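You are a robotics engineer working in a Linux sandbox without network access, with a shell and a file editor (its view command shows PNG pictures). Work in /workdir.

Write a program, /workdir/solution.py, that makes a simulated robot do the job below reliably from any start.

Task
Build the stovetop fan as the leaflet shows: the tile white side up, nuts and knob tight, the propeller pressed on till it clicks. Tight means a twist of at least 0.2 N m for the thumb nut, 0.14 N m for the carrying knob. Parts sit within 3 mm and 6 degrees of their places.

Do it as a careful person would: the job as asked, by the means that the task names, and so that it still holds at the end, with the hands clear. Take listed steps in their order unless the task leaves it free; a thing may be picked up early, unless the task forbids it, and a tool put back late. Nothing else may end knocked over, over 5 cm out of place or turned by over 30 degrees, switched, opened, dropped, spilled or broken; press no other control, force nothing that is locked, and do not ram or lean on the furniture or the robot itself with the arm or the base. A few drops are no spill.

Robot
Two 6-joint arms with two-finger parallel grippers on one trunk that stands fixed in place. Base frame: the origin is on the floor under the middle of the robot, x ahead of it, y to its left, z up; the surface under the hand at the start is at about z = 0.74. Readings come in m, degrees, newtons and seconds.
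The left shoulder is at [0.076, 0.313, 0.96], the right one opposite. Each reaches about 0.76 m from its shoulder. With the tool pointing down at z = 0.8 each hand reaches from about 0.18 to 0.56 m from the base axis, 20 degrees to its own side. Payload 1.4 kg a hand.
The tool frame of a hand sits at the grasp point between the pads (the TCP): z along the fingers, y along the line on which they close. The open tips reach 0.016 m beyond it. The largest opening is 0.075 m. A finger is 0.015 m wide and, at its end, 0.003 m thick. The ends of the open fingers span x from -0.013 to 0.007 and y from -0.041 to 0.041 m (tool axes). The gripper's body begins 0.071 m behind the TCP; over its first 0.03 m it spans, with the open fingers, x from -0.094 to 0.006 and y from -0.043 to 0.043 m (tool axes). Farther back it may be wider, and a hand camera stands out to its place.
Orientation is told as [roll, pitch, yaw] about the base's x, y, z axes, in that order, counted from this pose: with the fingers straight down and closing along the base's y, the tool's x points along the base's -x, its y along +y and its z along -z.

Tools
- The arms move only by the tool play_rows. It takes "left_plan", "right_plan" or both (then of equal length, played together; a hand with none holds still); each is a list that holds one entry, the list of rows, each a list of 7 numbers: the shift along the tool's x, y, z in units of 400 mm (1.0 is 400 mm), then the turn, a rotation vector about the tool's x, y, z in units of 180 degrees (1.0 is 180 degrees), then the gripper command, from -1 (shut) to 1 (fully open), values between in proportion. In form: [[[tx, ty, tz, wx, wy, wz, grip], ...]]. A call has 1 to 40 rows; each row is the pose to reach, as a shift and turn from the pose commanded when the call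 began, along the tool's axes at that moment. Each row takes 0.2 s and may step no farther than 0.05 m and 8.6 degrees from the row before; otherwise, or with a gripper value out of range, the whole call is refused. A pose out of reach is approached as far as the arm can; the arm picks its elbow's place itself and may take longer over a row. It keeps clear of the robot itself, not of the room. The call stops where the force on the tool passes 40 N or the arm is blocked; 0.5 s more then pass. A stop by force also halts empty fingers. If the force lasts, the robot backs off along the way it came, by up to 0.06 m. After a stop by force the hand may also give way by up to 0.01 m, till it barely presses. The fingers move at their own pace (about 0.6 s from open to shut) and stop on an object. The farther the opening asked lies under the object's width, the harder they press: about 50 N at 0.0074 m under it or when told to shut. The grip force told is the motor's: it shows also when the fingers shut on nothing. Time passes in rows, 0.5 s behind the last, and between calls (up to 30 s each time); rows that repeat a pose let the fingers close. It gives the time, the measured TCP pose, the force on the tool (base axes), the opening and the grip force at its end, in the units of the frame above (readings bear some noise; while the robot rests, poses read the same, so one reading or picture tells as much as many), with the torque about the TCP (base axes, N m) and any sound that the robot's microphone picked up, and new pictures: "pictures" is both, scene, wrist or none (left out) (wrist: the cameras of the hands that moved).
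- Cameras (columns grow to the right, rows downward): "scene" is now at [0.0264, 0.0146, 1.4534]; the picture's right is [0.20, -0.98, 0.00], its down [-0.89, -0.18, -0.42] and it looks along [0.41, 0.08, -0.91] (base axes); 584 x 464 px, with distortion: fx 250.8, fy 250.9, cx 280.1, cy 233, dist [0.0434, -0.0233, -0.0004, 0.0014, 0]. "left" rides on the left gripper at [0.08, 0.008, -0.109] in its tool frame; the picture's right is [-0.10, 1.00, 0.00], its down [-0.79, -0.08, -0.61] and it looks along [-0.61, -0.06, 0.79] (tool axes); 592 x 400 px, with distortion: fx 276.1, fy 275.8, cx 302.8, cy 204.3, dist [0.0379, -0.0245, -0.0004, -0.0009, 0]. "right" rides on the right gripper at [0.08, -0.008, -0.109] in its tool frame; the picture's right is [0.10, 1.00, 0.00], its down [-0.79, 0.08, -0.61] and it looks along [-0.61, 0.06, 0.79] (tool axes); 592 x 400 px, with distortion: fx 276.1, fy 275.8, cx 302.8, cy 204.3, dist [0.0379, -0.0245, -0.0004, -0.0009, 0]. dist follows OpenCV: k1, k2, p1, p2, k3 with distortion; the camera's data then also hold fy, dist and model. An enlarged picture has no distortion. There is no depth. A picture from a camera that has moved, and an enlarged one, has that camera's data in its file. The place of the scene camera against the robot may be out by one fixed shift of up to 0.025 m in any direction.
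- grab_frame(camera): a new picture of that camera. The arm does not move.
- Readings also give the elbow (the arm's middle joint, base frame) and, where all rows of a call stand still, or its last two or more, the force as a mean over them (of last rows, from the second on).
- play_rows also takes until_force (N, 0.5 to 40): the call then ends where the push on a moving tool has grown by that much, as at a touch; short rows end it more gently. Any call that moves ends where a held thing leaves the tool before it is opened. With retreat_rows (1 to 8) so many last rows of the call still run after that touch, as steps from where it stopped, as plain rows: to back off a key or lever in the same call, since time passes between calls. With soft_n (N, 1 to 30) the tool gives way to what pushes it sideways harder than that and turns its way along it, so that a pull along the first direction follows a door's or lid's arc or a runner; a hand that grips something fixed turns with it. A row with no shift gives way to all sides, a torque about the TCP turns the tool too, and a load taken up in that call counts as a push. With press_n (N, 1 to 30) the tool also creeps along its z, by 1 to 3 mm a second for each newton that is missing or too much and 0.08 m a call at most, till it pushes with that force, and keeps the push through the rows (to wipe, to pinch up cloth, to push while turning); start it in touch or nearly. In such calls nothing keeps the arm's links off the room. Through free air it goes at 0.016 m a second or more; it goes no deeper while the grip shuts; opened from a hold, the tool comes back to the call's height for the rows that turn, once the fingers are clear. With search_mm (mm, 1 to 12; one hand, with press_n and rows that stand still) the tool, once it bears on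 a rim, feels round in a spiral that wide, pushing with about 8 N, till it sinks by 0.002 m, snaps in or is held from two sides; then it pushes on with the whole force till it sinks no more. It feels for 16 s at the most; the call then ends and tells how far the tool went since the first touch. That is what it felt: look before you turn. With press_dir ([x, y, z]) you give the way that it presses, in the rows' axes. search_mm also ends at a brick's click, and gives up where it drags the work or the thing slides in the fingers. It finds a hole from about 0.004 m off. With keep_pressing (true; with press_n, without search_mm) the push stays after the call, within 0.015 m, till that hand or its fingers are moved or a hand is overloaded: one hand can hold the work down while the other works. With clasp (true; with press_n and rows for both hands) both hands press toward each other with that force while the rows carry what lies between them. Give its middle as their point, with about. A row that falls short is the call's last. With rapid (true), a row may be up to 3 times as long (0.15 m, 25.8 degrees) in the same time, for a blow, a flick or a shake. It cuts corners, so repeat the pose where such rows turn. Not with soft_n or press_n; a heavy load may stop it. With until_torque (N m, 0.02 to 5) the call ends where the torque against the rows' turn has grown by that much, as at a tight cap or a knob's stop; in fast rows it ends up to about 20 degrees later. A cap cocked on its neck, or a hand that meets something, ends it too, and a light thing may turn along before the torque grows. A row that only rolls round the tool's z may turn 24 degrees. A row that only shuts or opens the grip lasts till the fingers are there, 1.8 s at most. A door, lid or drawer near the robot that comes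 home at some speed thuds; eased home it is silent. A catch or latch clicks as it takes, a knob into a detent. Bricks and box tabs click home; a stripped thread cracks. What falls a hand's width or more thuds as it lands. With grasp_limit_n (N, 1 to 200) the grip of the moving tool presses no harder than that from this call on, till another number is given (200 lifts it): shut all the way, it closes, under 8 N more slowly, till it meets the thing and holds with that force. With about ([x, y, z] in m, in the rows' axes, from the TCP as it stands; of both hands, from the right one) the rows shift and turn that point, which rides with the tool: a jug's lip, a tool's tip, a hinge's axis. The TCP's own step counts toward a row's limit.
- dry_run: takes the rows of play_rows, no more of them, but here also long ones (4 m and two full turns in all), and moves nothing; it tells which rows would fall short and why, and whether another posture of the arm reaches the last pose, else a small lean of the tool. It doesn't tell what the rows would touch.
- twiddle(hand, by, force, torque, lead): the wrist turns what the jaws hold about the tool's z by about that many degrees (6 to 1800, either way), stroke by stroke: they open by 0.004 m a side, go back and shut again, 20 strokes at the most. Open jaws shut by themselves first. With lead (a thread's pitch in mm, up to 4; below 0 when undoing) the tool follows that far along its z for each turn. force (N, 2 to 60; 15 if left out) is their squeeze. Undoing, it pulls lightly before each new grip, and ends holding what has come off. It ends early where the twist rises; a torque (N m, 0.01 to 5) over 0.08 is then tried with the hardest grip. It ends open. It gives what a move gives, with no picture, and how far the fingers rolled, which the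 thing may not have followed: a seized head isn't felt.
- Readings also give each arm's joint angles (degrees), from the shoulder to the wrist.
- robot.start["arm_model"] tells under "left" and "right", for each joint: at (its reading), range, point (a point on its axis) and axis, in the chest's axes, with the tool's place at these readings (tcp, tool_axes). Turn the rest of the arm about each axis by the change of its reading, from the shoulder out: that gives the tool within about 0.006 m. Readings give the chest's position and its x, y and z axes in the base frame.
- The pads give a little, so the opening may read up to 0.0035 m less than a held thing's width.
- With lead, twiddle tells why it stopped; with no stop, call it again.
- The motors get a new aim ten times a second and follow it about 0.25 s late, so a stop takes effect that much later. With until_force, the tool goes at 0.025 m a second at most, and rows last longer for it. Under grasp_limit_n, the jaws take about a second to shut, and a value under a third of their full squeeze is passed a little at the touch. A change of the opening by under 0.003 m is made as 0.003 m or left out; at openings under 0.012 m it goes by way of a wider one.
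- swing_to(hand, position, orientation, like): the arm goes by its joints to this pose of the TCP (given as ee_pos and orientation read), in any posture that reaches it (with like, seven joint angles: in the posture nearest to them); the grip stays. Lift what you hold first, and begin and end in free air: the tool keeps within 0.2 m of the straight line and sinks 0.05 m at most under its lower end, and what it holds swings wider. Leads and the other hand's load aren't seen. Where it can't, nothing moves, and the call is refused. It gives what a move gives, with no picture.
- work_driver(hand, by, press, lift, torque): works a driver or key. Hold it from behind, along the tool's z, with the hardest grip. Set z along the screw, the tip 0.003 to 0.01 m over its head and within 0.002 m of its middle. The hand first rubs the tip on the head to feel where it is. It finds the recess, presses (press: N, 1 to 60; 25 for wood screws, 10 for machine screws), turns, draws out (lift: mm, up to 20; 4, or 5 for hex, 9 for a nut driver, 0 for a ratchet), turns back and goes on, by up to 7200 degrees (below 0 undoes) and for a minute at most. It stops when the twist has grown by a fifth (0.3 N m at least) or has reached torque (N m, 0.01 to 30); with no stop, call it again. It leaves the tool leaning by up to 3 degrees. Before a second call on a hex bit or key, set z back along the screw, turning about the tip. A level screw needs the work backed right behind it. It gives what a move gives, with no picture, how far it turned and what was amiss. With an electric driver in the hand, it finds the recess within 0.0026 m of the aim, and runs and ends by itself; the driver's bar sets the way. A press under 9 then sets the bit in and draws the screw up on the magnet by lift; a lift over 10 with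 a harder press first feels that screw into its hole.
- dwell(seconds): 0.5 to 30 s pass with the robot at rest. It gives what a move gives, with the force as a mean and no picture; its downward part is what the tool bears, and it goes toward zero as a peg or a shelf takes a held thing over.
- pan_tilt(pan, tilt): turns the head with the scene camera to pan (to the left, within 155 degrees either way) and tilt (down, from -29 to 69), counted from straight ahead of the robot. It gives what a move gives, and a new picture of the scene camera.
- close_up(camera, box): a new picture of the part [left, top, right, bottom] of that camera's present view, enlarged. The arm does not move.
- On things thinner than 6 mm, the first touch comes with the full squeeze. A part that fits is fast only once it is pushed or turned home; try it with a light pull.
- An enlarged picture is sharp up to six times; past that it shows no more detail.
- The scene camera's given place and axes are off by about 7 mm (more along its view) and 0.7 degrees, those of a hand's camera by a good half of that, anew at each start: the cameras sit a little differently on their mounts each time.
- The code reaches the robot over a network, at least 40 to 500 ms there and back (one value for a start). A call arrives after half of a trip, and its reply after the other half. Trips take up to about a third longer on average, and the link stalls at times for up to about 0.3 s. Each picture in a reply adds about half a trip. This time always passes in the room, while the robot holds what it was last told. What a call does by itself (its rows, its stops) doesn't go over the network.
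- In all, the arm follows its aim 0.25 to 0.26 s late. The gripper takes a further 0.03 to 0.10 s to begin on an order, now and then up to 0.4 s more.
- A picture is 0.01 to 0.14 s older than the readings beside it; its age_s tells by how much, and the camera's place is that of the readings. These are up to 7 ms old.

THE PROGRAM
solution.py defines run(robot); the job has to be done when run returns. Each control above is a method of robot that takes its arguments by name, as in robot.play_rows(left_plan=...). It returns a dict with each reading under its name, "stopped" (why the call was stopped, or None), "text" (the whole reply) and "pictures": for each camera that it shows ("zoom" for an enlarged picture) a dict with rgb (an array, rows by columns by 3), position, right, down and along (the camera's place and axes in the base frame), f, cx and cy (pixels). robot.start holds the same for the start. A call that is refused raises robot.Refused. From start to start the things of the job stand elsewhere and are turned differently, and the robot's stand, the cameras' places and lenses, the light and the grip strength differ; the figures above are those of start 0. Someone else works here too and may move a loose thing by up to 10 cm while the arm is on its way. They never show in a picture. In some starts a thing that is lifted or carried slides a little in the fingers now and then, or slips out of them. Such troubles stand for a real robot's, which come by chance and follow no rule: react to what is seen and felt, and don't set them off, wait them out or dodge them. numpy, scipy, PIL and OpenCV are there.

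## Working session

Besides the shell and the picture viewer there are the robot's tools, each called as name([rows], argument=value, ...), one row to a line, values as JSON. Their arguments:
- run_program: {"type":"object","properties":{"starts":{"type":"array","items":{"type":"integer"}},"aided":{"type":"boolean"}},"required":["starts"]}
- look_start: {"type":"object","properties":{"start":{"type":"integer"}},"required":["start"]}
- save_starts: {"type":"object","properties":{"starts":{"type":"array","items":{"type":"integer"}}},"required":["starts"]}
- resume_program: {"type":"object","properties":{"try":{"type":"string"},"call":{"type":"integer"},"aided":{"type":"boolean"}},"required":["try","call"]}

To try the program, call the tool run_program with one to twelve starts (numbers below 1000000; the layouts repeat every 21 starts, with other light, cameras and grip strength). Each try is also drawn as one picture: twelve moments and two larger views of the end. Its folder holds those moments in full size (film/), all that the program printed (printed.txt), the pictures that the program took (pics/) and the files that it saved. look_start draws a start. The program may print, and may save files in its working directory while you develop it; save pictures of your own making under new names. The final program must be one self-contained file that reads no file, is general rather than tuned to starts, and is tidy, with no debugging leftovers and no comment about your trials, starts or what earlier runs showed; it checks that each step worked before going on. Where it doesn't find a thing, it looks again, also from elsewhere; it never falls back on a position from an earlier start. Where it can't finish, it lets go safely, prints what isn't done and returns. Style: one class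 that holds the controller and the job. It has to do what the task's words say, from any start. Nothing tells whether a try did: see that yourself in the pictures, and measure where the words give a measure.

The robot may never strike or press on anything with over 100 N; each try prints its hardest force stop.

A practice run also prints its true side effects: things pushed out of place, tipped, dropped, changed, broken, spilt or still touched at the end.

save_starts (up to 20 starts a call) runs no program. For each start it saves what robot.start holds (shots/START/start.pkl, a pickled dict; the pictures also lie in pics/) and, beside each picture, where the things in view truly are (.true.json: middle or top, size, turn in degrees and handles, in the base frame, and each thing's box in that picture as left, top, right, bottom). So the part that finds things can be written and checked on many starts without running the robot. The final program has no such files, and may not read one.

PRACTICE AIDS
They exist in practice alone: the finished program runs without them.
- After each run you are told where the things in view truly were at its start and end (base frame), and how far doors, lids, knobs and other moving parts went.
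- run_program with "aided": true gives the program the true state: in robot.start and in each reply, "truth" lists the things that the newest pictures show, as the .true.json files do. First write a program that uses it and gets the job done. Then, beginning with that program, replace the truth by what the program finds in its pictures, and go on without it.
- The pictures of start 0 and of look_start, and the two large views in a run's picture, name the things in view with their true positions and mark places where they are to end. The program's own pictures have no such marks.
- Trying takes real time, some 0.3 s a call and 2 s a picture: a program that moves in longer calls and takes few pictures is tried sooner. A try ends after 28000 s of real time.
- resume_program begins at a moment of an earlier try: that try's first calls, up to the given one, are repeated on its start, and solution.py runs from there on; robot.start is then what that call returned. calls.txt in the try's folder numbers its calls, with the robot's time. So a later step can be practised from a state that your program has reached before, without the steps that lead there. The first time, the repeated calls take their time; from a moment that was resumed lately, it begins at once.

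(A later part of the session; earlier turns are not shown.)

```bash
cd /workdir; cat src/l_looking.py
```

```text
    # ------------------------------------------------------------ looking

    def camera(self, name):
        """That camera's whole view as it is now, without a new picture."""
        if name == "scene":
            return dict(self.cameras[name], pose=self.cameras[name]["pose"] @ self.head_error)
        return dict(self.cameras[name], pose=self.tool(self.arms[name]) @ self.arms[name].mount)

    def zoom(self, name, points, margin):
        """An enlarged picture of these points and of a margin round them."""
        view = self.camera(name)
        pixels, depth = project(view, points)
        size, spare = view["size"], (margin * view["f"] / depth)[:, None]
        low, high = np.clip((pixels - spare).min(0), 0, size), np.clip((pixels + spare).max(0), 0, size)
        half = size * np.clip(np.max((high - low) / size), 1 / 6, .98) / 2
        middle = np.clip((low + high) / 2, half, size - half)
        reply = self.call("close_up", camera=name, box=[int(v) for v in (*(middle - half), *(middle + half))])
        picture = make_picture(reply["pictures"]["zoom"])
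        if name in self.arms:    # the camera's given pose tells the joint angles with less noise than the readings
            arm = self.arms[name]
            arm.looks += 1
            arm.told_mount = blend(arm.told_mount, inv(arm.read) @ picture["pose"], 1 / min(arm.looks, 12))
            arm.q = inverse(name, picture["pose"] @ inv(arm.told_mount))
        return dict(picture, pose=self.camera(name)["pose"])

    def blockers(self, without=()):
        """The solids that may hide something."""
        solids = TRUNK["solids"][:1]
        for arm in self.arms.values():
            solids += moved(gripper_shape(arm.width), self.tool(arm))["solids"][:-1]
        for part in self.parts:
            if part.pose is not None and not any(part is other for other in without):
                pose = part.pose if part.hand is None else self.tool(part.hand) @ part.in_hand
                solids += [planes @ inv(pose) for planes in part.shape["solids"]]
        return solids

    def find_mount(self, arm):
        """Finds where the hand's camera truly sits from the outline of the fingers."""
        for azimuth in (0, -30, 30):
            self.travel(arm, shift(200, 300 * SIDES[arm.side], 950) @ pointing(azimuth, 10))
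            self.grip(arm, 50)
            outline, tool = finger_outline(arm.width), self.tool(arm)
            picture = self.zoom(arm.side, apply(tool, outline["point"]), 10)
            guesses = [tool @ shift(*arm.mount[:3, 2] * depth) for depth in range(-18, 19, 6)]
            pose, quality = search_pose(outline, guesses, [picture], leeway([8, 8, 8, .15, .15, .15]), reach=12)
            if quality > .6:
                arm.mount = inv(pose) @ picture["pose"]
                return
        raise Setback(f"the {arm.side} camera does not show the fingers")

    def viewpoint(self, arm, point, swing, tilt, nearest):
        """A free pose from which the hand's camera looks at the point, or None."""
        room, azimuth = self.room(arm), heading(point - shoulder(arm.side)) + swing
        for distance, more in itertools.product(np.arange(nearest, 420, 30), (0, 10, 20, 30)):
            pose = shift(*point) @ pointing(azimuth, tilt + more) @ shift(*-apply(arm.mount, [0, 0, distance]))
            q = self.joints(arm, pose)
            if joint_margin(q) > 2 and room(q) > 30:
                return pose
        return None

    def survey(self):
        """Parks the arms and finds the parts and the leaflet with the scene camera."""
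        for arm in self.arms.values():
            self.park(arm)
        corners = [[[x + dx, y + dy, TABLE] for dx in (0, 340) for dy in (0, 320)]
                   for x in (200, 540) for y in range(-640, 640, 320)]
        chart = table_map([self.zoom("scene", np.array(points), 8) for points in corners])
        ground = cv2.fillConvexPoly(np.zeros(chart.shape[:2], np.uint8), largest_patch(chart[..., 0] < .1), 1)
        sheet = largest_patch((chart[..., 0] > .12) & (chart[..., 2] > .2) & (ground > 0))
        self.clutter = []
        if cv2.contourArea(sheet) > 100 ** 2:
            cv2.fillConvexPoly(ground, sheet, 0)
            self.clutter = leaflet_solids(MAP_CORNER - sheet[:, ::-1])
        self.ground = cv2.erode(ground, np.ones((9, 9)))
        before = [(part.name, part.kind, part.pose) for part in self.parts if part.pose is not None]
        self.fallen |= {part.name for part in self.parts if part.pose is None and self.places}
        for part in self.parts:
            part.pose = part.pose if part.fitted else None
        for part in sorted(self.parts, key=lambda part: part.name in self.fallen):
            if not part.fitted or part is self.foot and not self.sight(part, "scene", 8):
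                self.spot(part, "scene", chart)
        for name, kind, pose in before:    # what does not show now may be hidden where it last was
            twins = sorted((part for part in self.parts if part.name == name), key=lambda part: part.pose is not None)
            if twins[0].pose is None and all(part.pose is None or np.abs(part.pose - pose)[:2, 3].max() > 15 for part in twins):
                self.lay(twins[0], kind, pose)

    def lay(self, part, kind, pose):
        """Notes how and where a part lies."""
        part.shape = part.shape if kind is part.kind else kind.shape
        part.kind, part.pose = kind, pose

    def search(self, part):
        """Looks for a part with the hands' cameras, over one stretch of the table after another."""
        self.fallen.add(part.name)
        for arm in self.arms.values():
            self.park(self.other(arm))
            for x, y in ((420, 60), (620, 130), (620, 380), (380, 330)):
                point = np.array([x, y * SIDES[arm.side], TABLE])
                tool = self.viewpoint(arm, point, 0, 10, 330)
                if tool is not None:
                    self.travel(arm, tool)
                    self.spot(part, arm.side, table_map([self.zoom(arm.side, point[None], 400)]))
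                    if part.pose is not None:
                        return
        raise Setback(f"the {part.name} is not to be seen")

    def spot(self, part, name, chart):
        """Tries the likeliest patches of that camera's map for the part, and notes its pose, or None."""
        eye, taken = self.camera(name)["pose"][:3, 3], np.zeros_like(self.ground)
        for other in self.parts:
            if other is not part and other.pose is not None:
                cv2.fillConvexPoly(taken, cv2.convexHull(map_pixels(apply(other.pose, other.shape["point"]), eye)), 1)
        allowed = self.ground > cv2.dilate(taken, np.ones((7, 7)))
        best = (.42 if name == "scene" else .55, KINDS[part.name], None)
        for kind in LYING[part.name] if part.name in self.fallen else [KINDS[part.name]]:
            for point, _ in colour_spots(chart, allowed, kind.colour, kind.spread, kind.size, 4):
                fit = self.recognise(part, kind, name, point)
                best = max(best, fit, key=lambda fit: fit[0])
                if fit[0] > .66:
                    break
        self.lay(part, *best[1:])

    def recognise(self, part, kind, name, point):
        """Looks toward a point for the part, lying as that kind. Gives the share of edges found, the kind and the pose."""
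        eye = self.camera(name)["pose"][:3, 3]
        point = eye + (point - eye) * (TABLE + kind.middle[2] - eye[2]) / (point[2] - eye[2])
        picture = self.zoom(name, point[None], kind.size + 20)
        guesses = [shift(*point) @ turn(Z, yaw) @ shift(*-kind.middle)
                   for yaw in np.arange(0, max(kind.period, 1), 8 if kind.size > 50 else 12)]
        pose, quality = search_pose(part.shape if part is self.foot else kind.shape, guesses, [picture],
                                    leeway([50, 50, self.head_doubt, .5, .5, 10]), self.blockers([part]),
                                    reach=8 + kind.size / 4, tries=8, level=TABLE)
        return quality, kind, pose

    def sight(self, part, name, reach, stiffness=None):
        """Looks at a standing part and notes its pose. Gives the picture if the part showed in it."""
        picture = self.zoom(name, apply(part.pose, part.shape["point"]), reach + 3)
        stiffness = leeway([30, 30, 2.5, .7, .7, 10 if part.kind.period else .01]) if stiffness is None else stiffness
        yaws = np.linspace(-1, 1, 2 * int(reach / 8) + 1) * reach / 3 if part.kind.period and reach >= 8 else [0]
        guesses = [part.pose @ turn(Z, yaw) for yaw in yaws]
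        pose, quality = search_pose(part.shape, guesses, [picture], stiffness, self.blockers([part]), reach, 5,
                                    part.pose[2, 3])
        if quality < SEEN:
            return None
        part.pose = pose
        return picture

    def approach(self, part, arm, reach):
        """Looks at the part that the hand is about to take; if it is not there, it counts as lost."""
        picture = self.sight(part, arm.side, reach)
        if picture is None:
            part.pose = None
            raise Setback(f"the {part.name} is not where it was")
        return picture

    def walk_round(self, part):
        """Takes a hand's camera to one close view of the part after another; yields the arm each time."""
        arms = sorted(self.arms.values(), key=lambda arm: np.linalg.norm(part.pose[:3, 3] - shoulder(arm.side)))
        for arm, swing in itertools.product(arms, (0, -40, 40)):
            tool = self.viewpoint(arm, apply(part.pose, part.kind.middle), swing, 10, 200)
            if tool is not None:
                self.park(self.other(arm))
                self.travel(arm, tool)
                yield arm

    def examine(self, part):
        """Finds out from close by how a part lies that may have fallen."""
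        point, totals = apply(part.pose, part.kind.middle), 0
        for arm in self.walk_round(part) if len(LYING[part.name]) > 1 else ():
            fits = [self.recognise(part, kind, arm.side, point) for kind in LYING[part.name]]
            totals = totals + np.array([fit[0] for fit in fits])
            self.lay(part, *fits[np.argmax(totals)][1:])
            if np.ptp(np.sort(totals)[-2:]) > .08:
                break

    def find_front(self, block):
        """Only its pocket tells the block's front from its back: looks for that till it is sure."""
        evidence = 0
        for arm in self.walk_round(block):
            picture = self.approach(block, arm, 22)
            for sign, yaw in ((1, 0), (-1, 180)):
                evidence += sign * pocket_evidence(block.shape, block.pose @ turn(Z, yaw), picture, self.blockers([block]))
            if abs(evidence) > 8:
                break
        block.pose = block.pose @ turn(Z, 180 * (evidence < 0))

    def calibrate(self):
        """Looks at the foot with all cameras, and works out by how much the joint readings and the
        scene camera's given pose are off."""
        foot, place = self.foot, len(self.places)
        free = leeway([50, 50, 50, 5, 5, 10])
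        if self.sight(foot, "scene", 15, leeway([50, 50, 50, 1, 1, 10])):
            self.views.append((place, None, self.cameras["scene"]["pose"], inv(self.camera("scene")["pose"]) @ foot.pose))
        self.places.append(foot.pose[:, :])
        self.adjust()
        for arm in self.arms.values():
            seen = 0
            for swing, tilt in ((0, 0), (-40, 0), (40, 0), (0, 25), (-30, 20), (30, 20)):
                pose = self.viewpoint(arm, apply(foot.pose, foot.kind.middle), swing, tilt, 240)
                if pose is None or seen >= (2 if place else 4):
                    continue
                self.travel(arm, pose)
                if self.sight(foot, arm.side, 12 if seen or place else 45, free):
                    self.views.append((place, arm, arm.q, inv(self.camera(arm.side)["pose"]) @ foot.pose))
                    self.adjust()
                    seen += 1
            self.park(arm)

    def adjust(self):
        """Fits the joints' offsets, the scene camera's error and the foot's places to all views."""
        def unpack(values):
            self.arms["left"].offsets, self.arms["right"].offsets = values[:6], values[6:12]
            self.head_error = from_twist(values[12:18])
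            return [standing(*place) for place in values[18:].reshape(-1, 3)]

        def misfit(values):
            places, misses = unpack(values), [values[:18] / DOUBTS]
            for place, arm, reading, seen in self.views:
                camera = reading @ self.head_error if arm is None else self.tool(arm, reading) @ arm.mount
                spread = [1.5, 1.5, 4, 1, 1, .4] if arm is None else [1, 1, 1, .35, .35, .3]
                misses.append(to_twist(inv(places[place]) @ camera @ seen) / spread)
            return np.concatenate(misses)

        guess = np.r_[np.zeros(18), np.ravel([[*pose[:2, 3], heading(pose[:3, 0])] for pose in self.places])]
        self.places = unpack(least_squares(misfit, guess, loss="soft_l1", f_scale=2).x)
        self.foot.pose, self.head_doubt = self.places[-1], 4
```

```bash
cd /workdir; cat src/m_handling.py
```

```text
    # ------------------------------------------------------------ picking up and putting down

    def resting(self, part):
        """The pose of a loose part, level and, unless it lies on the fan, on the table."""
        x, y, _ = apply(inv(self.foot.pose), part.pose[:3, 3])
        on_fan = self.foot.fitted and part is not self.foot and abs(x) < 75 and -87 < y < 50
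        return upright(part.pose, max(part.pose[2, 3], TABLE + 8) if on_fan else TABLE)

    def efforts(self, part, pose, ways, spare, opening, obstacles=None):
        """Yields those ways to grip the part that have room at this pose, and how awkward they are."""
        on_fan = [self.foot] if pose[2, 3] > TABLE + 4 else []
        obstacles, balls = obstacles or self.obstacles([part, *on_fan], 7), gripper_balls(opening)
        near = pack([planes @ inv(place) for shape, place in [(part.shape, pose), *[(fan.shape, fan.pose) for fan in on_fan]]
                     for planes in shape["solids"]])
        for way in ways:
            arm, hold = self.arms[way.side], pose @ grasp(part.kind, way)
            q = self.joints(arm, hold)
            if joint_margin(q) <= spare:
                continue
            over = self.joints(arm, backed(hold) if on_fan else shift(z=15) @ backed(hold))
            margin = min(joint_margin(q), joint_margin(over) + 3)
            if margin > spare:
                placed, raised = (arm_balls(arm.side, angles + arm.offsets, balls) for angles in (q, over))
                if clearance(np.r_[placed, raised], obstacles) > 1.5 and clearance(placed, near) > 1.5:
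                    yield way, abs(way.tilt) + 2 * max(0, 20 - margin) + abs(q[5]) / 8 + abs(q[4] - 90) / 8

    def usable(self, part, pose, ways, spare=4, choice=25, opening=None, obstacles=None):
        """Those ways to grip the part that have room at this pose, the easiest first."""
        rated = dict(self.efforts(part, pose, ways, spare, opening or part.kind.opening, obstacles))
        return [way for way in sorted(rated, key=rated.get) if rated[way] < min(rated.values()) + choice]

    def grips(self, part, obstacles=None):
        """The few easiest ways in which each hand can grip the part where it stands."""
        return [way for side in SIDES
                for way in self.usable(part, self.resting(part), self.ways(part, TILTS, [side]), obstacles=obstacles)[:4]]

    def ways(self, part, tilts=TILTS, sides=SIDES):
        return [Way(side, azimuth, tilt) for side in sides for azimuth in part.kind.azimuths for tilt in tilts]

    def in_site(self, part, pose):
        """Whether the part would be in the way of the fan or of the hand in front of it, or be boxed in by the fan."""
        x, y, _ = apply(inv(SITE) @ pose, part.shape["point"][::8]).T
        if np.any((np.abs(x) < 100) & (y > -230) & (y < 95)):
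            return True
        return np.hypot(x, y).min() < 200 and not any(self.efforts(
            part, pose, self.ways(part, (20, 35, 0)), 8, part.kind.opening, self.obstacles(self.parts, 7, FAN_ROOM)))

    def is_vacant(self, part, pose, keep_clear):
        """Whether the part can stand at this pose, clear of the other parts, of some points and of the building site."""
        points = apply(pose, part.shape["point"][::8])[:, :2]
        others = [apply(other.pose, other.shape["point"][::8]) for other in self.parts
                  if other is not part and other.pose is not None and other.hand is None]
        return (all(cdist(points, other[:, :2]).min() > 35 for other in [*others, *keep_clear])
                and (part is self.foot or not self.in_site(part, pose)))

    def plan_hop(self, part, ways, wanted=None, keep_clear=()):
        """One of the ways to grip the part, and a place to put it from which it can be gripped as
        wanted, or at least more easily than now."""
        @functools.cache
        def worth(x, y, yaw):
            pose = standing(x, y, yaw)
            if not self.is_vacant(part, pose, keep_clear):
                return 0
            return 2 if wanted is None or any(self.efforts(part, pose, wanted, 14, part.kind.opening)) else 1

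        spots = sorted(SPOTS, key=lambda spot: np.linalg.norm(spot - part.pose[:2, 3]))
        best = (-np.inf, None, None)
        for spot, way in itertools.product(spots, ways):
            outward = heading(spot - shoulder(way.side)[:2]) - way.azimuth
            for swing in (0, -20, 20, -40, 40, -60, 60, -70, 70, -85, 85):
                pose = standing(*spot, outward + swing)
                merit = worth(*spot, (outward + swing) * bool(part.kind.period))
                score = self.random.random() * 30 - np.linalg.norm(spot - [400, 0]) / 5 + abs(swing) / 4
                if (merit == 2 or merit and score > best[0]) and self.usable(part, pose, [way], 8):
                    if merit == 2:
                        return way, pose
                    best = (score, way, pose)
        if best[1] is None:
            raise Setback(f"there is no place to put the {part.name}")
        return best[1:]

    def hop(self, part, wanted=None, keep_clear=()):
        """Moves a part on the table toward where it can be gripped as wanted."""
        ways = self.grips(part)
        if ways:
            way, pose = self.plan_hop(part, ways, wanted, keep_clear)
            self.pick(part, way)
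            self.put(part, pose)
        elif keep_clear:
            raise Setback(f"no hand can take the {part.name}")
        else:
            self.make_reachable(part)

    def make_reachable(self, part):
        """For a part that no hand can grip: moves aside what is in the way, or draws the part nearer."""
        others = [other for other in self.parts if other is not part and not other.fitted and other.pose is not None]
        pose, choices = self.resting(part), []
        courses = [(self.arms[way.side], [pose @ grasp(part.kind, way), shift(z=15) @ backed(pose @ grasp(part.kind, way))],
                    gripper_balls(part.kind.opening)) for way in self.grips(part, self.obstacles([part, *others], 7))]
        for arm, tools, balls in courses or self.drags(part):
            swept = np.concatenate([arm_balls(arm.side, inverse(arm.side, tool), balls) for tool in tools])
            blockers = [other for other in others if clearance(swept, pack(moved(other.shape, other.pose)["solids"])) < 10]
            choices.append((sum(other.kind.size for other in blockers), blockers, swept, arm, tools))
        if not choices:
            raise Setback(f"no hand can reach the {part.name}")
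        _, blockers, swept, arm, tools = min(choices, key=lambda choice: choice[0])
        if blockers:
            self.hop(blockers[0], None, [swept[swept[:, 2] - swept[:, 3] < TABLE + 110]])
        else:
            self.draw_nearer(part, arm, tools)

    def drags(self, part):
        """Yields the ways to draw the part nearer, with the shut fingers sloping over its far edge: the
        arm, the poses of its tool, and the balls of all that moves."""
        pose, points = self.resting(part), part.shape["point"]
        crown = apply(pose, points[np.abs(points[:, 2] - part.kind.top) < 2])
        middle = apply(pose, [*part.kind.grip[:2], part.kind.top])
        for arm, swing, roll, tilt in itertools.product(self.arms.values(), (0, -20, 20), (90, -90), (52, 58)):
            frame = standing(*middle[:2], heading(middle - shoulder(arm.side)) + swing, middle[2])
            along, across, _ = apply(inv(frame), crown).T
            edge = along[np.abs(across) < 8].max(initial=0)
            tool = frame @ shift(edge + 8, 0, -1.5) @ pointing(0, tilt) @ turn(Z, roll) @ shift(z=-TIP[2])
            tools = [shift(*-frame[:3, 0] * distance) @ tool for distance in (0, 35, 70)]
            if all(joint_margin(self.joints(arm, tool)) > 2 for tool in tools):
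                yield arm, tools, np.r_[gripper_balls(0), part_balls(part.shape, inv(tool) @ pose)]

    def draw_nearer(self, part, arm, tools):
        """Presses the shut fingers lightly on the far edge of the part and draws it along the table."""
        believed, way = part.pose[:3, 3], (tools[-1] - tools[0])[:3, 3]
        self.park(self.other(arm))
        self.grip(arm, 0)
        for move, up, reach in ((self.travel, 40, 22), (self.slide, 12, 6)):
            move(arm, shift(*part.pose[:3, 3] - believed + up * Z) @ tools[0])
            self.approach(part, arm, reach)
        tool = shift(*part.pose[:3, 3] - believed) @ tools[0]
        self.slide(arm, tool, .2, False)
        self.bear(arm, -3.5 * Z, [0, 0, TIP[2]])
        self.slide(arm, tool, .2, False)
        self.slide(arm, shift(*way) @ tool, .15, False)
        self.ease(arm)
        self.slide(arm, shift(z=40) @ self.tool(arm))
        part.pose = shift(*way) @ part.pose
        self.approach(part, arm, 25)

    def tip_over(self, part):
        """Takes a fallen part with the tool sloping one way, and puts it down with the tool sloping the
        other way. Where the slopes fall short of a quarter turn, it comes down a little cocked."""
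        way = self.fetch(part, tipping_ways(part.kind))
        change = turn(Z, way.azimuth + 180 * (way.tilt < 0)) @ part.kind.rest @ inv(part.kind.onto.rest)
        part.in_hand, part.hold = part.in_hand @ change, inv(change) @ part.hold
        self.lay(part, part.kind.onto, part.pose)
        part.way = Way(way.side, round(heading(part.hold[:3, 1]) - 90), steepest(part.kind, way.tilt - 90 * np.sign(way.tilt)))
        place = self.plan_hop(part, [part.way], tipping_ways(part.kind) if part.kind.onto else None)[1]
        pose = place @ grasp(part.kind, part.way) @ part.in_hand
        self.put(part, shift(z=TABLE - apply(pose, part.shape["point"])[:, 2].min()) @ pose)

    def make_ready(self, part):
        """Finds a part that is lost, and sets it upright if it has fallen over."""
        if part.pose is None:
            self.search(part)
        if part.name in self.fallen:
            self.examine(part)
        while part.kind.onto:
            self.tip_over(part)
        if part is self.block:
            self.find_front(part)

    def fetch(self, part, wanted):
        """Gets the part into a hand in one of the wanted ways, with regrips on the table as needed."""
        for _ in range(7):
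            ways = self.usable(part, self.resting(part), wanted, 8)
            if ways:
                self.pick(part, ways[0])
                return ways[0]
            self.hop(part, wanted)
        raise Setback(f"the {part.name} does not come to lie as needed")

    def pick(self, part, way):
        arm, kind = self.arms[way.side], part.kind
        hold = grasp(kind, way)
        self.park(self.other(arm))
        self.grip(arm, kind.opening)
        self.travel(arm, shift(z=15) @ backed(part.pose @ hold))
        self.approach(part, arm, 22)
        self.slide(arm, backed(upright(part.pose) @ hold))
        self.approach(part, arm, 6)
        self.slide(arm, upright(part.pose) @ hold, free=False)
        for attempt in range(8):
            if not self.sight(part, arm.side, 3):
                raise Setback(f"the {part.name} is not between the fingers")
            goal = upright(part.pose) @ hold
            miss = (apply(goal, kind.pad) - apply(self.tool(arm), kind.pad)) * [1, 1, 2]
            if np.linalg.norm(miss) < 1.8 + attempt / 5 + kind.size / 100:
                break
            self.nudge(arm, goal, kind.pad, np.diag([1, 1, 2, .7, .7, .7]), False)
        self.grip(arm, 0)
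        part.in_hand, part.hold = centred(inv(self.tool(arm)) @ upright(part.pose), hold), hold
        part.hand, part.way, part.width, part.clarity, part.fitted, arm.load = arm, way, arm.width, .8, False, part
        self.inspect(arm, doubt=4)
        arm.bare_sag, arm.moves = arm.sag, np.full(6, 0 if kind.size > 50 else 2)
        self.slide(arm, shift(z=40) @ self.tool(arm) @ shift(z=-10))
        self.inspect(arm, doubt=4)

    def inspect(self, arm, picture=None, strict=True, doubt=.5):
        """Checks that the hand holds its part, and finds how it sits between the fingers. It is taken
        to have slid by no more than the doubt, unless a pose farther off fits much better."""
        part = arm.load
        if arm.width < 3 or strict and not part.kind.width - 5 < arm.width < part.kind.widest + 2.5:
            raise Setback(f"the fingers do not hold the {part.name}")
        picture = picture or self.zoom(arm.side, apply(self.tool(arm) @ part.in_hand, part.shape["point"]), 6)
        pad = self.tool(arm) @ shift(*part.kind.pad)
        pose, expected = self.tool(arm) @ part.in_hand, self.tool(arm) @ centred(part.in_hand, part.hold)

        def known(slid):
            return [picture], leeway([slid, .4, slid, .7, min(4, 2 * slid), 1], inv(pose) @ pad), self.blockers([part])

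        found, quality = fit_pose(part.shape, pose, *known(doubt), .55 + doubt / 8, expected)
        if quality < part.clarity - .1:
            guesses = [pad @ turn(Y, angle) @ inv(pad) @ pose for angle in range(-20, 21, 5)]
            other, merit = max(fit_pose(part.shape, pose, *known(4), 3, expected),
                               search_pose(part.shape, guesses, *known(4)), key=lambda fit: fit[1])
            if merit > quality + .1:
                found, quality = other, merit
        if quality >= SEEN:
            part.in_hand, part.clarity = inv(self.tool(arm)) @ found, quality
        elif strict:
            raise Setback(f"the {part.name} does not show between the fingers")

    def put(self, part, pose):
        """Stands the held part on the table."""
        arm = part.hand
        self.travel(arm, shift(z=30) @ pose @ inv(part.in_hand))
        self.inspect(arm, strict=False)
        self.slide(arm, shift(z=6) @ pose @ inv(part.in_hand))
        self.slide(arm, shift(z=-4) @ pose @ inv(part.in_hand), .1, False)
        self.release(arm, part.kind.opening)
        part.pose, part.fitted = upright(part.pose, TABLE), False
        self.withdraw(arm)
        self.approach(part, arm, 10)

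    def release(self, arm, opening):
        part = arm.load
        part.pose, part.hand, part.fitted, arm.load = self.tool(arm) @ part.in_hand, None, True, None
        arm.sag = arm.bare_sag
        self.let_go(arm, opening)

    def withdraw(self, arm):
        self.slide(arm, backed(self.tool(arm)))

    def set_up_foot(self):
        """Clears the building site and stands the foot on it."""
        for part in self.parts[1:] * 3:
            if part.pose is not None and self.in_site(part, self.resting(part)):
                self.hop(part)
        self.make_ready(self.foot)
        self.fetch(self.foot, self.usable(self.foot, SITE, self.ways(self.foot), 8, 100))
        self.put(self.foot, SITE)
        self.calibrate()
        self.foot.fitted = True
```

```bash
cd /workdir; cat src/n_fitting.py
```

```text
    # ------------------------------------------------------------ fitting parts to the fan

    def look_at_fan(self, arm, point, reach=4, margin=36):
        """Finds the fan with the hand's camera, most exactly round this point of it."""
        fan = self.foot
        pictures = [self.zoom(arm.side, apply(fan.pose, fan.shape["point"]), reach + 3),
                    self.zoom(arm.side, apply(fan.pose, [point]), margin)]
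        stiffness, blockers = leeway([20, 20, 5, 1, 1, 5]), self.blockers([fan])
        pose, quality = fit_pose(fan.shape, fan.pose, pictures, stiffness, blockers, min(reach, 4), upright(fan.pose))
        if quality < SEEN or reach > 4:
            guesses = [upright(fan.pose) @ turn(Z, yaw) for yaw in range(-9, 10, 3)]
            pose, quality = search_pose(fan.shape, guesses, pictures, stiffness, blockers, 20)
        if quality < SEEN:
            raise Setback("the fan does not show")
        fan.pose = pose
        return pictures[1]

    def watch(self, arm, seat, reach=4):
        """Looks at the fan and at the held part. Gives the part's pose as seen from its seat."""
        part = arm.load
        point = apply(inv(self.foot.pose) @ self.tool(arm) @ part.in_hand, part.kind.middle * [1, 1, 0])
        if self.viewers:
            self.inspect(arm)
            self.watch_across(arm, point, reach)
        else:
            self.inspect(arm, self.look_at_fan(arm, point, reach))
        return inv(self.foot.pose @ seat) @ self.tool(arm) @ part.in_hand

    def post(self, viewer, point, swings, tilts, nearest):
        """Sets a hand's camera where it sees the fan round this point from the side."""
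        for swing, tilt in itertools.product(swings, tilts):
            tool = self.viewpoint(viewer, apply(self.foot.pose, point), swing, tilt, nearest)
            if tool is not None:
                self.travel(viewer, tool)
                return self.enlist(viewer, point)
        raise Setback(f"the {viewer.side} camera finds no place to watch from")

    def enlist(self, viewer, point):
        """Has that camera watch from now on; each has a pose of its own for the fan."""
        believed = self.foot.pose
        self.look_at_fan(viewer, point, 15)
        viewer.fan, self.foot.pose = self.foot.pose, believed
        self.viewers.append(viewer)

    def watch_across(self, arm, point, reach):
        """The held part hides the fan from its own hand, so other cameras look at both."""
        fan, part = self.foot, arm.load
        held, believed, pictures = self.tool(arm) @ part.in_hand, fan.pose, []
        for viewer in self.viewers:
            fan.pose = viewer.fan
            picture = self.look_at_fan(viewer, point, 2, 85 if part is self.block else 55)
            viewer.fan, fan.pose = fan.pose, believed
            pictures.append(dict(picture, pose=believed @ inv(viewer.fan) @ picture["pose"]))
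        known = (pictures, leeway([8, 8, 8, 2, 2, 2]), self.blockers([part]))
        pose, quality = fit_pose(part.shape, held, *known)
        if quality < SEEN + .1 or reach > 4:
            pose, quality = search_pose(part.shape, [held], *known, 15)
        if quality < SEEN:
            raise Setback(f"the {part.name} does not show at the fan")
        fan.pose = held @ inv(pose) @ believed

    def hand_for(self, arm, seat):
        """The tool's pose that has the held part at this place on the fan; a round part keeps its turn."""
        part, goal = arm.load, self.foot.pose @ seat
        yaw = heading((inv(goal) @ self.tool(arm) @ part.in_hand)[:3, 0])
        return goal @ turn(Z, yaw - wrap(yaw, part.kind.period or 1e-3)) @ inv(part.in_hand)

    def stroke(self, arm):
        """How the held part's underside moves for a degree of the shoulder, which alone lowers it most surely."""
        point = arm.load.in_hand[:3, 3]
        return self.tool(arm)[:3, :3] @ jacobian(arm.side, arm.q + arm.offsets, point)[:3, 1]

    def line_up(self, arm, entry, exact):
        """Brings the held part just over the entry, so that a stroke of the shoulder takes it in."""
        for attempt in range(16):
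            self.watch(arm, entry)
            slope = self.stroke(arm) / self.stroke(arm)[2]
            goal, point = shift(*slope * 4) @ self.hand_for(arm, entry), arm.load.in_hand[:3, 3]
            weights = np.diag([1, 1, .2, .5, .5, arm.load.kind.size / 100 if arm.load.kind.period else .05])
            weights[:2, 2] = -slope[:2]
            now = self.tool(arm) @ shift(*point)
            error = weights @ np.kron(np.eye(2), now[:3, :3]) @ to_twist(inv(now) @ goal @ shift(*point))
            if np.hypot(*error[:2]) < exact * (1 + attempt / 10) and np.abs(error[2:]).max() < .55 + attempt / 30:
                return
            self.nudge(arm, goal, point, weights)
        raise Setback(f"the {arm.load.name} does not come to rest over its place")

    def sink(self, arm, entry, depth):
        """Lowers the held part by the shoulder, aiming a little beyond that depth. Gives how deep it got."""
        height = (inv(self.foot.pose @ entry) @ self.tool(arm) @ arm.load.in_hand)[2, 3]
        self.follow(arm, [arm.q + np.eye(6)[1] * (height + depth + 4) / -self.stroke(arm)[2]], .1, False)
        return -self.watch(arm, entry)[2, 3]

    def descend(self, arm, entry, depth, exact):
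        """Lines the held part up over the entry and lowers it. Gives how deep it got."""
        self.slide(arm, shift(z=8) @ self.hand_for(arm, entry))
        self.line_up(arm, entry, exact)
        return self.sink(arm, entry, depth)

    def enter(self, arm, seat, rise, depth, exact):
        """Lowers the held part till it is that deep in what guides it to its seat."""
        entry = seat @ shift(z=rise)
        for aside in (0, 0, 1, -1, 0, 2, -2, 0):
            sight = inv(self.foot.pose)[:3, :3] @ self.camera(arm.side)["pose"][:3, 2]
            if self.descend(arm, shift(*unit(sight * [1, 1, 0]) * aside * 2 * exact) @ entry, depth, exact) > .6 * depth:
                return
        raise Setback(f"the {arm.load.name} does not go in")

    def lean_in(self, part, seat, rise, tilts, angle, level, nook=None):
        """For a seat that fits too closely for a straight drop: the part goes in cocked by the angle, with
        its near edge or corner first. That is drawn into the nook there, aiming at this level over the
        seat, and the part drops flat when it is let go."""
        arm, half = self.bring(part, seat, rise, tilts), part.kind.width / 2
        nook = np.sign(apply(inv(self.foot.pose), shoulder(arm.side))) * [1, 1, 0] if nook is None else nook

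        def cocked(off, up):
            return seat @ shift(*nook * (half - off) + Z * up) @ turn(unit(np.cross(Z, nook)), angle) @ shift(*-nook * half)

        self.watch(arm, seat, 15)
        self.descend(arm, cocked(2.5, rise), rise, .9)
        for pull in (4, 5, 7, 9, 11, 13):
            before = self.watch(arm, seat)[:3, 3] * nook
            self.slide(arm, self.hand_for(arm, cocked(-pull, level)), .15, False)
            after = self.watch(arm, seat)[:3, 3] * nook
            if after[:2].min() > -.5 and np.max(after - before) < .5:
                break
        self.release(arm, part.kind.width + 10)
        self.withdraw(arm)
        return arm

    def slot_in(self, part, seat, rise, tilts):
        """For a pocket on a wall: the part slides down that wall under a light push, lower edge first."""
        arm, entry = self.bring(part, seat, rise, tilts), seat @ shift(z=rise) @ turn(X, 4)
        back = unit(apply(inv(self.foot.pose @ seat), shoulder(arm.side)) * [1, 1, 0])
        self.watch(arm, seat, 15)
        for _ in range(8):
            self.slide(arm, self.hand_for(arm, shift(*2.5 * back + 9 * Z) @ entry))
            self.line_up(arm, shift(*1.5 * back + 3 * Z) @ entry, 1.2)
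            goal, point = self.tool(arm), part.in_hand[:3, 3]
            self.bear(arm, 2.3 * self.foot.pose[:3, 1], point)
            for _ in range(6):
                self.nudge(arm, goal, point, np.diag([1, 1, .3, 1, 1, 1]), False)
                aside = self.watch(arm, entry)[0, 3]
                goal = shift(*-aside * self.foot.pose[:3, 0]) @ self.tool(arm)
                if abs(aside) < .3:
                    break
            depth = self.sink(arm, entry, 6)
            self.ease(arm)
            if depth > 4:
                return self.settle(arm, seat, 2)
        raise Setback(f"the {part.name} does not go in")

    def settle(self, arm, seat, slack):
        """Lowers the held part in its guide till it is within the slack of its seat, and lets it go."""
        for _ in range(4):
            if self.watch(arm, seat)[2, 3] < slack:
                break
            self.slide(arm, shift(z=-2) @ self.hand_for(arm, seat), .15, False)
        self.release(arm, arm.load.kind.width + 10)
        self.withdraw(arm)
        return arm

    def is_in_view(self, part, seat, eye):
        """Whether the fan leaves most of a part at this place in sight."""
        points = apply(seat, part.shape["point"][::4])
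        return hidden(points, apply(inv(self.foot.pose), eye), self.foot.shape["solids"], -.5).mean() < .3

    def bring(self, part, seat, rise, tilts, sides=SIDES):
        """Fetches the part and holds it over its seat, in a way that has room there and lets the camera see it."""
        entry = seat @ shift(z=rise + 4)
        ways = [way for way in self.ways(part, tilts, sides) if self.is_in_view(
            part, entry, (self.foot.pose @ entry @ grasp(part.kind, way) @ self.arms[way.side].mount)[:3, 3])]
        wanted = {way._replace(azimuth=(way.azimuth - yaw) % 360): yaw
                  for way in self.usable(part, self.foot.pose @ seat, ways, 6, opening=part.kind.width + 8)[::-1]
                  for yaw in range(0, 360, part.kind.period or part.kind.azimuths.step)}
        way = self.fetch(part, list(wanted))
        arm = part.hand
        self.travel(arm, self.foot.pose @ seat @ shift(z=rise + 25) @ turn(Z, wanted[way]) @ inv(part.in_hand))
        return arm

    def insert(self, part, seat, rise, tilts, sides=SIDES, slack=1):
        """Lowers the part over its studs and lets it go on its seat."""
        arm = self.bring(part, seat, rise, tilts, sides)
        if part is self.block:
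            self.post(self.other(arm), apply(seat, [0, 0, rise + 14]), (0, -20, 20), (30, 20, 10), 230)
        self.watch(arm, seat, 15)
        self.enter(arm, seat, rise, min(rise, 5), .35)
        self.settle(arm, seat, slack)
        if self.viewers:
            self.park(arm)
            arm = self.viewers.pop()
            self.foot.pose = arm.fan
        return arm

    def measure(self, arm, part, seat):
        """The pose of a part on the fan as seen from its seat, or None if it is not there. It is looked
        at from two sides; an arm, if given, is at one of them already."""
        fan, point, views = self.foot, apply(seat, part.kind.middle), []
        stands = itertools.product((arm or self.front, self.other(arm or self.front)), (0, -50, 50), (30, 10))
        for viewer, swing, tilt in [(arm, None, None)] * (arm is not None) + list(stands):
            tool = self.tool(arm) if swing is None else self.viewpoint(viewer, apply(fan.pose, point), swing, tilt, 170)
            if tool is None or not self.is_in_view(part, seat, (tool @ viewer.mount)[:3, 3]):
                continue
            eye = apply(inv(fan.pose) @ tool, viewer.mount[:3, 3])
            if any(angle_between(eye - point, view["pose"][:3, 3] - point) < 35 for view in views):
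                continue
            if swing is not None:
                if viewer is not arm:
                    self.park(self.other(viewer))
                self.travel(viewer, tool)
            picture = self.look_at_fan(viewer, point, 4 if swing is None else 15, part.kind.size / 2 + 16)
            views.append(dict(picture, pose=inv(fan.pose) @ picture["pose"]))
            if len(views) == 2:
                break
        known = (views, leeway([3, 3, 3, 3, 3, 3]), fan.shape["solids"])
        pose, quality = fit_pose(part.shape, seat, *known)
        if views and quality < SEEN + .15:
            guesses = [seat @ turn(Z, yaw) for yaw in range(0, part.kind.period % 360 or 1, 6)]
            pose, quality = max((pose, quality), search_pose(part.shape, guesses, *known, 8), key=lambda fit: fit[1])
        return inv(seat) @ pose if quality > SEEN + .05 else None

    def confirm(self, arm, part, seat):
        """Checks that the part sits in its place; gives that place, with the turn that the part has in it."""
        yaw = heading((inv(self.foot.pose @ seat) @ part.pose)[:3, 0])
        seat = seat @ turn(Z, yaw - wrap(yaw, part.kind.period if part.kind.keyed else 1e-3))
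        error = self.measure(arm, part, seat)
        if error is None or not is_seated(part.kind, error):
            raise Setback(f"the {part.name} does not sit in its place")
        return seat @ standing(*to_twist(error)[[0, 1, 5]] / 2, 0)
```

```bash
cd /workdir; cat src/o_a_screwing.py src/o_z_pressing.py src/p_job.py
```

```text
    # ------------------------------------------------------------ nuts and knob

    def sweep(self, arm, part, seat):
        """The tool's poses on the fan along the longest stroke in which it has room to turn the part on."""
        best = []
        for tilt in (0, 10):
            ways = [Way(arm.side, azimuth % 360, tilt) for azimuth in range(720, 0, -SWEEP_STEP)]
            efforts = dict(self.efforts(part, self.foot.pose @ seat, set(ways), 3, part.kind.width + 8))
            for easy, run in itertools.groupby(ways, lambda way: efforts.get(way, 99) - tilt < 30):
                run = list(run)
                if easy:
                    best = max(best, run[max(0, len(run) // 2 - 12):][:25], key=len)
        return [seat @ grasp(part.kind, way) for way in best]

    def twist(self, arm):
        """The torque with which the tool turns something on, the wrist's own friction included."""
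        return -arm.torque @ self.tool(arm)[:3, 2]

    def straddle(self, arm, part, tool):
        """Centres the open fingers on a part of the fan; the tool's pose is given on the fan."""
        for _ in range(4):
            self.look_at_fan(arm, apply(tool, part.kind.pad))
            goal = self.foot.pose @ tool
            if np.linalg.norm(apply(goal, part.kind.pad) - apply(self.tool(arm), part.kind.pad)) < 1.8:
                break
            self.nudge(arm, goal, part.kind.pad, np.diag([1, 1, 1, .5, .5, .2]), False)

    def run_down(self, arm, part, sweep, strokes):
        """Turns the part with so many strokes of a light grip, or till it begins to resist."""
        wide, light = part.kind.width + 8, part.width - 2
        path = [self.joints(arm, self.foot.pose @ tool) for tool in sweep]
        for _ in range(strokes):
            back = self.lead(arm, path[::-1], 1)
            forth = self.lead(arm, path[1:], 1, path[0], back[-1])
            part.height -= descent(sweep)
            self.insist(arm, [arm.aim, *back, back[-1], back[-1], *forth],
                        [wide] * (len(back) + 2) + [light] * (len(forth) + 1))
            if self.twist(arm) > RESISTING:
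                part.height = 0
                break
        self.let_go(arm, wide)

    def tighten(self, arm, part, sweep, torque):
        """One stroke in small steps, with a hard grip that also presses the fan to the table. It ends
        at the torque, or where the fingers or the fan slip."""
        self.follow(arm, [self.joints(arm, self.foot.pose @ tool) for tool in sweep[::-1]], 1, False)
        self.straddle(arm, part, sweep[0])
        self.grip(arm, 0)
        if abs(arm.width - part.kind.width) > 4:
            raise Setback(f"the fingers do not hold the {part.name}")
        tool, last, twists, turned, strained = self.tool(arm), arm.q, [0, 0], 0, 0
        axis = shift(*apply(tool, part.kind.pad))
        self.bear(arm, -PRESS * Z, part.kind.pad)
        self.insist(arm, self.lead(arm, [last] * 3, 1))
        while turned < SWEEP_STEP * (len(sweep) - 1) and strained < 22:
            if np.mean(twists[-2:]) > torque or twists[-1] > torque + .06:
                break
            step = np.clip(25 * (torque - max(twists[-1], part.twist)), 1.5, 9)
            turned, strained = turned + step, (strained + step) * (max(twists[-2:]) > RESISTING)
            q = self.joints(arm, axis @ turn(Z, -turned) @ inv(axis) @ tool)
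            self.bear(arm, -PRESS * Z, part.kind.pad)
            self.insist(arm, self.lead(arm, [q], 1, last, arm.aim))
            last = q
            twists.append(self.twist(arm))
        part.twist = max(np.convolve(twists, [.5, .5]).max(), max(twists) - .06)
        self.let_go(arm, part.kind.width + 8)

    def screw_down(self, part, seat, torque):
        """Runs a part that sits on its stud down the thread, and tightens it. Gives the arm that did it."""
        fan = self.foot
        arm, sweep = max(((arm, self.sweep(arm, part, seat @ shift(z=2.5))) for arm in self.arms.values()),
                         key=lambda choice: len(choice[1]))
        if len(sweep) < 5:
            raise Setback(f"there is no room to turn the {part.name}")
        self.park(self.other(arm))
        self.grip(arm, part.kind.width + 8)
        self.travel(arm, fan.pose @ shift(z=22) @ sweep[-1])
        self.look_at_fan(arm, seat[:3, 3], 15)
        self.slide(arm, fan.pose @ sweep[-1], free=False)
        while part.height - .35 > descent(sweep):
            self.look_at_fan(arm, seat[:3, 3])
            self.run_down(arm, part, sweep, int(min(part.height - .35, 2) / descent(sweep)))
        for _ in range(int(3 / descent(sweep))):
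            if part.twist < torque - .05:
                self.look_at_fan(arm, seat[:3, 3])
                self.tighten(arm, part, sweep, torque)
        tight, part.twist = part.twist >= torque - .05, min(part.twist, torque - .1)
        self.slide(arm, shift(z=25) @ self.tool(arm))
        if not tight:
            raise Setback(f"the {part.name} does not get tight")
        return arm
    # ------------------------------------------------------------ the propeller

    def shove(self, goal):
        """Slides the fan over the table to this pose, by its fins or else by its plate, unless it is about there."""
        fan, off = self.foot, to_twist(inv(self.foot.pose) @ goal)
        if np.hypot(*off[:2]) < 35 and abs(off[5]) < 15:
            return
        part, seat = (self.block, self.seats["block"]) if "block" in self.seats else (fan, np.eye(4))
        ways = [way for way in self.ways(part, (0, 20)) if part is fan or way.azimuth % 180]
        ways = [way for way in self.usable(part, fan.pose @ seat, ways, 2, 100)
                if joint_margin(self.joints(self.arms[way.side], goal @ seat @ grasp(part.kind, way))) > 8]
        if not ways:
            raise Setback("no hand can move the fan")
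        arm, tool = self.arms[ways[0].side], seat @ grasp(part.kind, ways[0])
        self.park(self.other(arm))
        self.grip(arm, OPEN)
        self.travel(arm, fan.pose @ shift(z=50) @ tool)
        self.look_at_fan(arm, apply(tool, part.kind.pad), 15)
        self.slide(arm, fan.pose @ tool, free=False)
        self.straddle(arm, part, tool)
        self.grip(arm, 0)
        self.slide(arm, upright(goal, fan.pose[2, 3]) @ inv(upright(fan.pose)) @ self.tool(arm), .3, False)
        fan.pose = upright(self.tool(arm) @ inv(tool), fan.pose[2, 3])
        self.let_go(arm, OPEN)
        self.slide(arm, shift(z=50) @ self.tool(arm))
        self.look_at_fan(arm, apply(tool, part.kind.pad), 15)

    def brace(self, arm, seat):
        """Grips the fins from behind, in line with this seat."""
        fan, block = self.foot, self.block
        tools = [shift(0, 18, seat[2, 3]) @ pointing(-90, tilt) @ shift(*-block.kind.pad) for tilt in (80, 70, 60)]
        tool = max(tools, key=lambda tool: min(10, joint_margin(self.joints(arm, fan.pose @ tool))))
        self.grip(arm, OPEN)
        self.travel(arm, fan.pose @ shift(y=40) @ tool)
        self.look_at_fan(arm, tool[:3, 3], 15)
        self.slide(arm, fan.pose @ tool, free=False)
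        self.straddle(arm, block, tool)
        self.grip(arm, 0)
        if abs(arm.width - block.kind.width) > 5:
            raise Setback("the fingers do not hold the fins")

    def thread_on(self, arm, seat, rise):
        """Steers the held part onto its shaft, as far as it slides freely. The joints that bear no
        weight advance it most surely."""
        point, pushes = arm.load.in_hand[:3, 3], 0
        self.slide(arm, self.hand_for(arm, seat @ shift(z=rise + 7)))
        for _ in range(50):
            x, y, z = self.watch(arm, seat)[:3, 3]
            pushes += z < rise - 1.5
            if z < 3.5 or pushes > 5:
                return z
            axes = (self.foot.pose @ seat)[:3, :3]
            weights = np.diag([1, 1, .5, .4, .4, .2]) @ np.kron(np.eye(2), axes.T)
            if np.hypot(x, y) < .9 + max(0, z - rise - 3) / 2 or pushes:
                goal = shift(*-axes @ [x, y + .5 * bool(pushes), 4]) @ self.tool(arm)
                self.nudge(arm, goal, point, weights, z > rise + 4, [1, 0, 0, bool(pushes), 1, 1])
            else:
                self.nudge(arm, self.hand_for(arm, seat @ shift(z=max(z, rise + 2.5))), point, weights)
        raise Setback(f"the {arm.load.name} does not go on its shaft")

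    def squeeze(self, stances, force):
        """Both hands push toward each other along the fan's axis, from these joint angles."""
        plans = {}
        for arm, sign in ((self.front, 1), (self.rear, -1)):
            self.bear(arm, sign * force * self.foot.pose[:3, 1] - 2 * Z, [0, 0, 10])
            aim = within_limits(stances[arm.side] + self.allowance(arm, arm.q))
            plans[arm.side + "_plan"] = [self.rows(arm, [*np.linspace(arm.aim, aim, 9)[1:], aim, aim], [0] * 10)]
            arm.aim = aim
        reply = self.call("play_rows", **plans)
        if reply["stopped"]:
            for arm in self.arms.values():
                arm.aim = arm.q
        return reply

    def press_on(self, part, seat):
        """One hand holds the fins, and the other presses the part on its shaft, harder and harder till it clicks."""
        fan, front, rear = self.foot, self.front, self.rear
        self.bring(part, seat, 12, (-10, -20), [front.side])
        self.post(rear, apply(seat, [0, 0, 16]), (25, 35, 15), (40,), 290)
        self.enlist(self.head, apply(seat, [0, 0, 16]))
        self.watch(front, seat, 15)
        self.thread_on(front, seat, 11.8)
        fan.pose, self.viewers = rear.fan, []
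        self.brace(rear, seat)
        stances = {side: arm.q for side, arm in self.arms.items()}
        for force in range(4, 57, 4):
            reply = self.squeeze(stances, force)
            if reply.get("heard") or reply["stopped"]:
                break
        for share in (.5, 0):
            self.squeeze(stances, force * share)
        if not reply.get("heard"):
            raise Setback(f"the {part.name} does not click")
        self.release(front, part.kind.opening)
        self.let_go(rear, OPEN)
        for arm in (front, rear):
            self.slide(arm, self.tool(arm) @ shift(z=-40))
        self.park(rear)
        return front
    # ------------------------------------------------------------ the job

    def get_ready(self):
        """Finds out where the cameras and the tools truly are, and where the parts lie."""
        for arm in self.arms.values():
            self.find_mount(arm)
        self.cameras["scene"] = make_picture(self.call("pan_tilt", pan=0, tilt=55)["pictures"]["scene"])
        self.survey()
        if self.foot.pose is None:
            self.search(self.foot)
        self.calibrate()
        self.survey()

    def choose(self, name):
        """The loose part of that name that lies on the fan already, or else nearest to it."""
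        return min((part for part in self.parts if part.name == name),
                   key=lambda part: np.inf if part.pose is None else np.linalg.norm((part.pose - self.foot.pose)[:2, 3]))

    def review(self, part, seat, travel):
        """After a setback: looks whether a part that was let go on the fan, or is lost, sits in its place."""
        seat = seat @ shift(z=travel / 2)
        error = self.measure(None, part, seat)
        part.pose = None if error is None else self.foot.pose @ seat @ error
        part.fitted = error is not None and is_seated(part.kind, error, travel / 2)

    def fit(self, name, seat, place, *details, torque=0, site=SITE):
        """Places a part of that name by the given means, tightens it if it has a thread, checks it, and
        counts it to the fan from then on."""
        fan, part, arm, travel = self.foot, self.choose(name), None, THREAD if torque else 0
        if part.fitted or part.pose is None:
            self.review(part, seat, travel)
        if not part.fitted:
            self.shove(site)
            self.make_ready(part)
            part.height, part.twist = travel, 0
            arm = place(part, seat @ shift(z=travel), *details)
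            if torque:
                self.confirm(arm, part, seat @ shift(z=travel))
        if torque:
            arm = self.screw_down(part, seat, torque)
        self.seats[name] = self.confirm(arm, part, seat)
        fan.shape = union(fan.shape, moved(part.shape, self.seats[name]))
        self.parts = [other for other in self.parts if other is not part]

    def steps(self):
        """The leaflet's steps, by name."""
        def spacer(x):
            self.fit("spacer", shift(x, 0, 74), self.insert, 29, (0, 10, 20))

        def nut(x):
            self.fit("nut", shift(x, 0, 90.6), self.insert, 6.4, (30, 35, 40), SIDES, 2.5, torque=.43)

        return {
            "finding the parts": self.get_ready,
            "the foot": self.set_up_foot,
            "the thermometer": lambda: self.fit("thermometer", shift(0, -58, 8), self.lean_in, 5, (35, 40), 7, 1, -Y),
            "the tile": lambda: self.fit("tile", shift(0, 0, 73.4), self.lean_in, 2.9, (0, 10, 20), 4.5, -3.5),
            "the first spacer": lambda: spacer(60),
            "the second spacer": lambda: spacer(-60),
            "the finned block": lambda: self.fit("block", shift(0, 0, 84), self.insert, 19, (0, 10, 20), [self.rear.side]),
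            "the first thumb nut": lambda: nut(-60),
            "the second thumb nut": lambda: nut(60),
            "the knob": lambda: self.fit("knob", self.seats["block"] @ shift(z=91.5), self.insert, 3.2, (0, 10),
                                         SIDES, 2.5, torque=.34),
            "the motor": lambda: self.fit("motor", self.seats["block"] @ shift(0, -26.4, 39.6), self.slot_in, 28.2, (40, 45)),
            "the propeller": lambda: self.fit("propeller", self.seats["motor"] @ shift(0, -31.5, 15) @ turn(X, 90),
                                              self.press_on, site=ABEAM),
        }

    def free_hands(self):
        """Puts down what the hands hold, and draws them back."""
        self.viewers = []
        for arm in self.arms.values():
            part = arm.load
            self.ease(arm)
            if part is not None and arm.width < 3:
                part.pose, part.hand, arm.load, arm.sag = None, None, None, arm.bare_sag
        for arm in sorted(self.arms.values(), key=lambda arm: arm.load is None):
            if arm.load is not None:
                self.slide(arm, shift(*35 * (self.tool(arm) @ arm.load.in_hand)[:3, 2]) @ self.tool(arm), free=False)
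            elif self.room(arm)(arm.q) < 20 or self.tool(arm)[2, 3] < TABLE + 120:
                self.grip(arm, min(OPEN, arm.width + 12))
                self.withdraw(arm)
        for arm in self.arms.values():
            if arm.load is not None:
                self.park(self.other(arm))
                self.put(arm.load, self.plan_hop(arm.load, [arm.load.way])[1])

    def attempt(self, task):
        """Does a task; after a setback, frees the hands, looks round and tries again. Tells whether it worked."""
        for attempt in range(6):
            try:
                if attempt:
                    self.free_hands()
                    self.survey()
                task()
                return True
            except (Setback, self.robot.Refused) as setback:
                print(f"setback: {setback}")
        return False

    def clear_away(self):
        self.free_hands()
        for arm in self.arms.values():
            self.park(arm)

    def build(self):
        left = self.steps()
        for name, step in list(left.items()):
            if not self.attempt(step):
                break
            del left[name]
        self.attempt(self.clear_away)
        print("not done: " + ", ".join(left) if left else "the fan is built")


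def run(robot):
    FanBuilder(robot).build()
```

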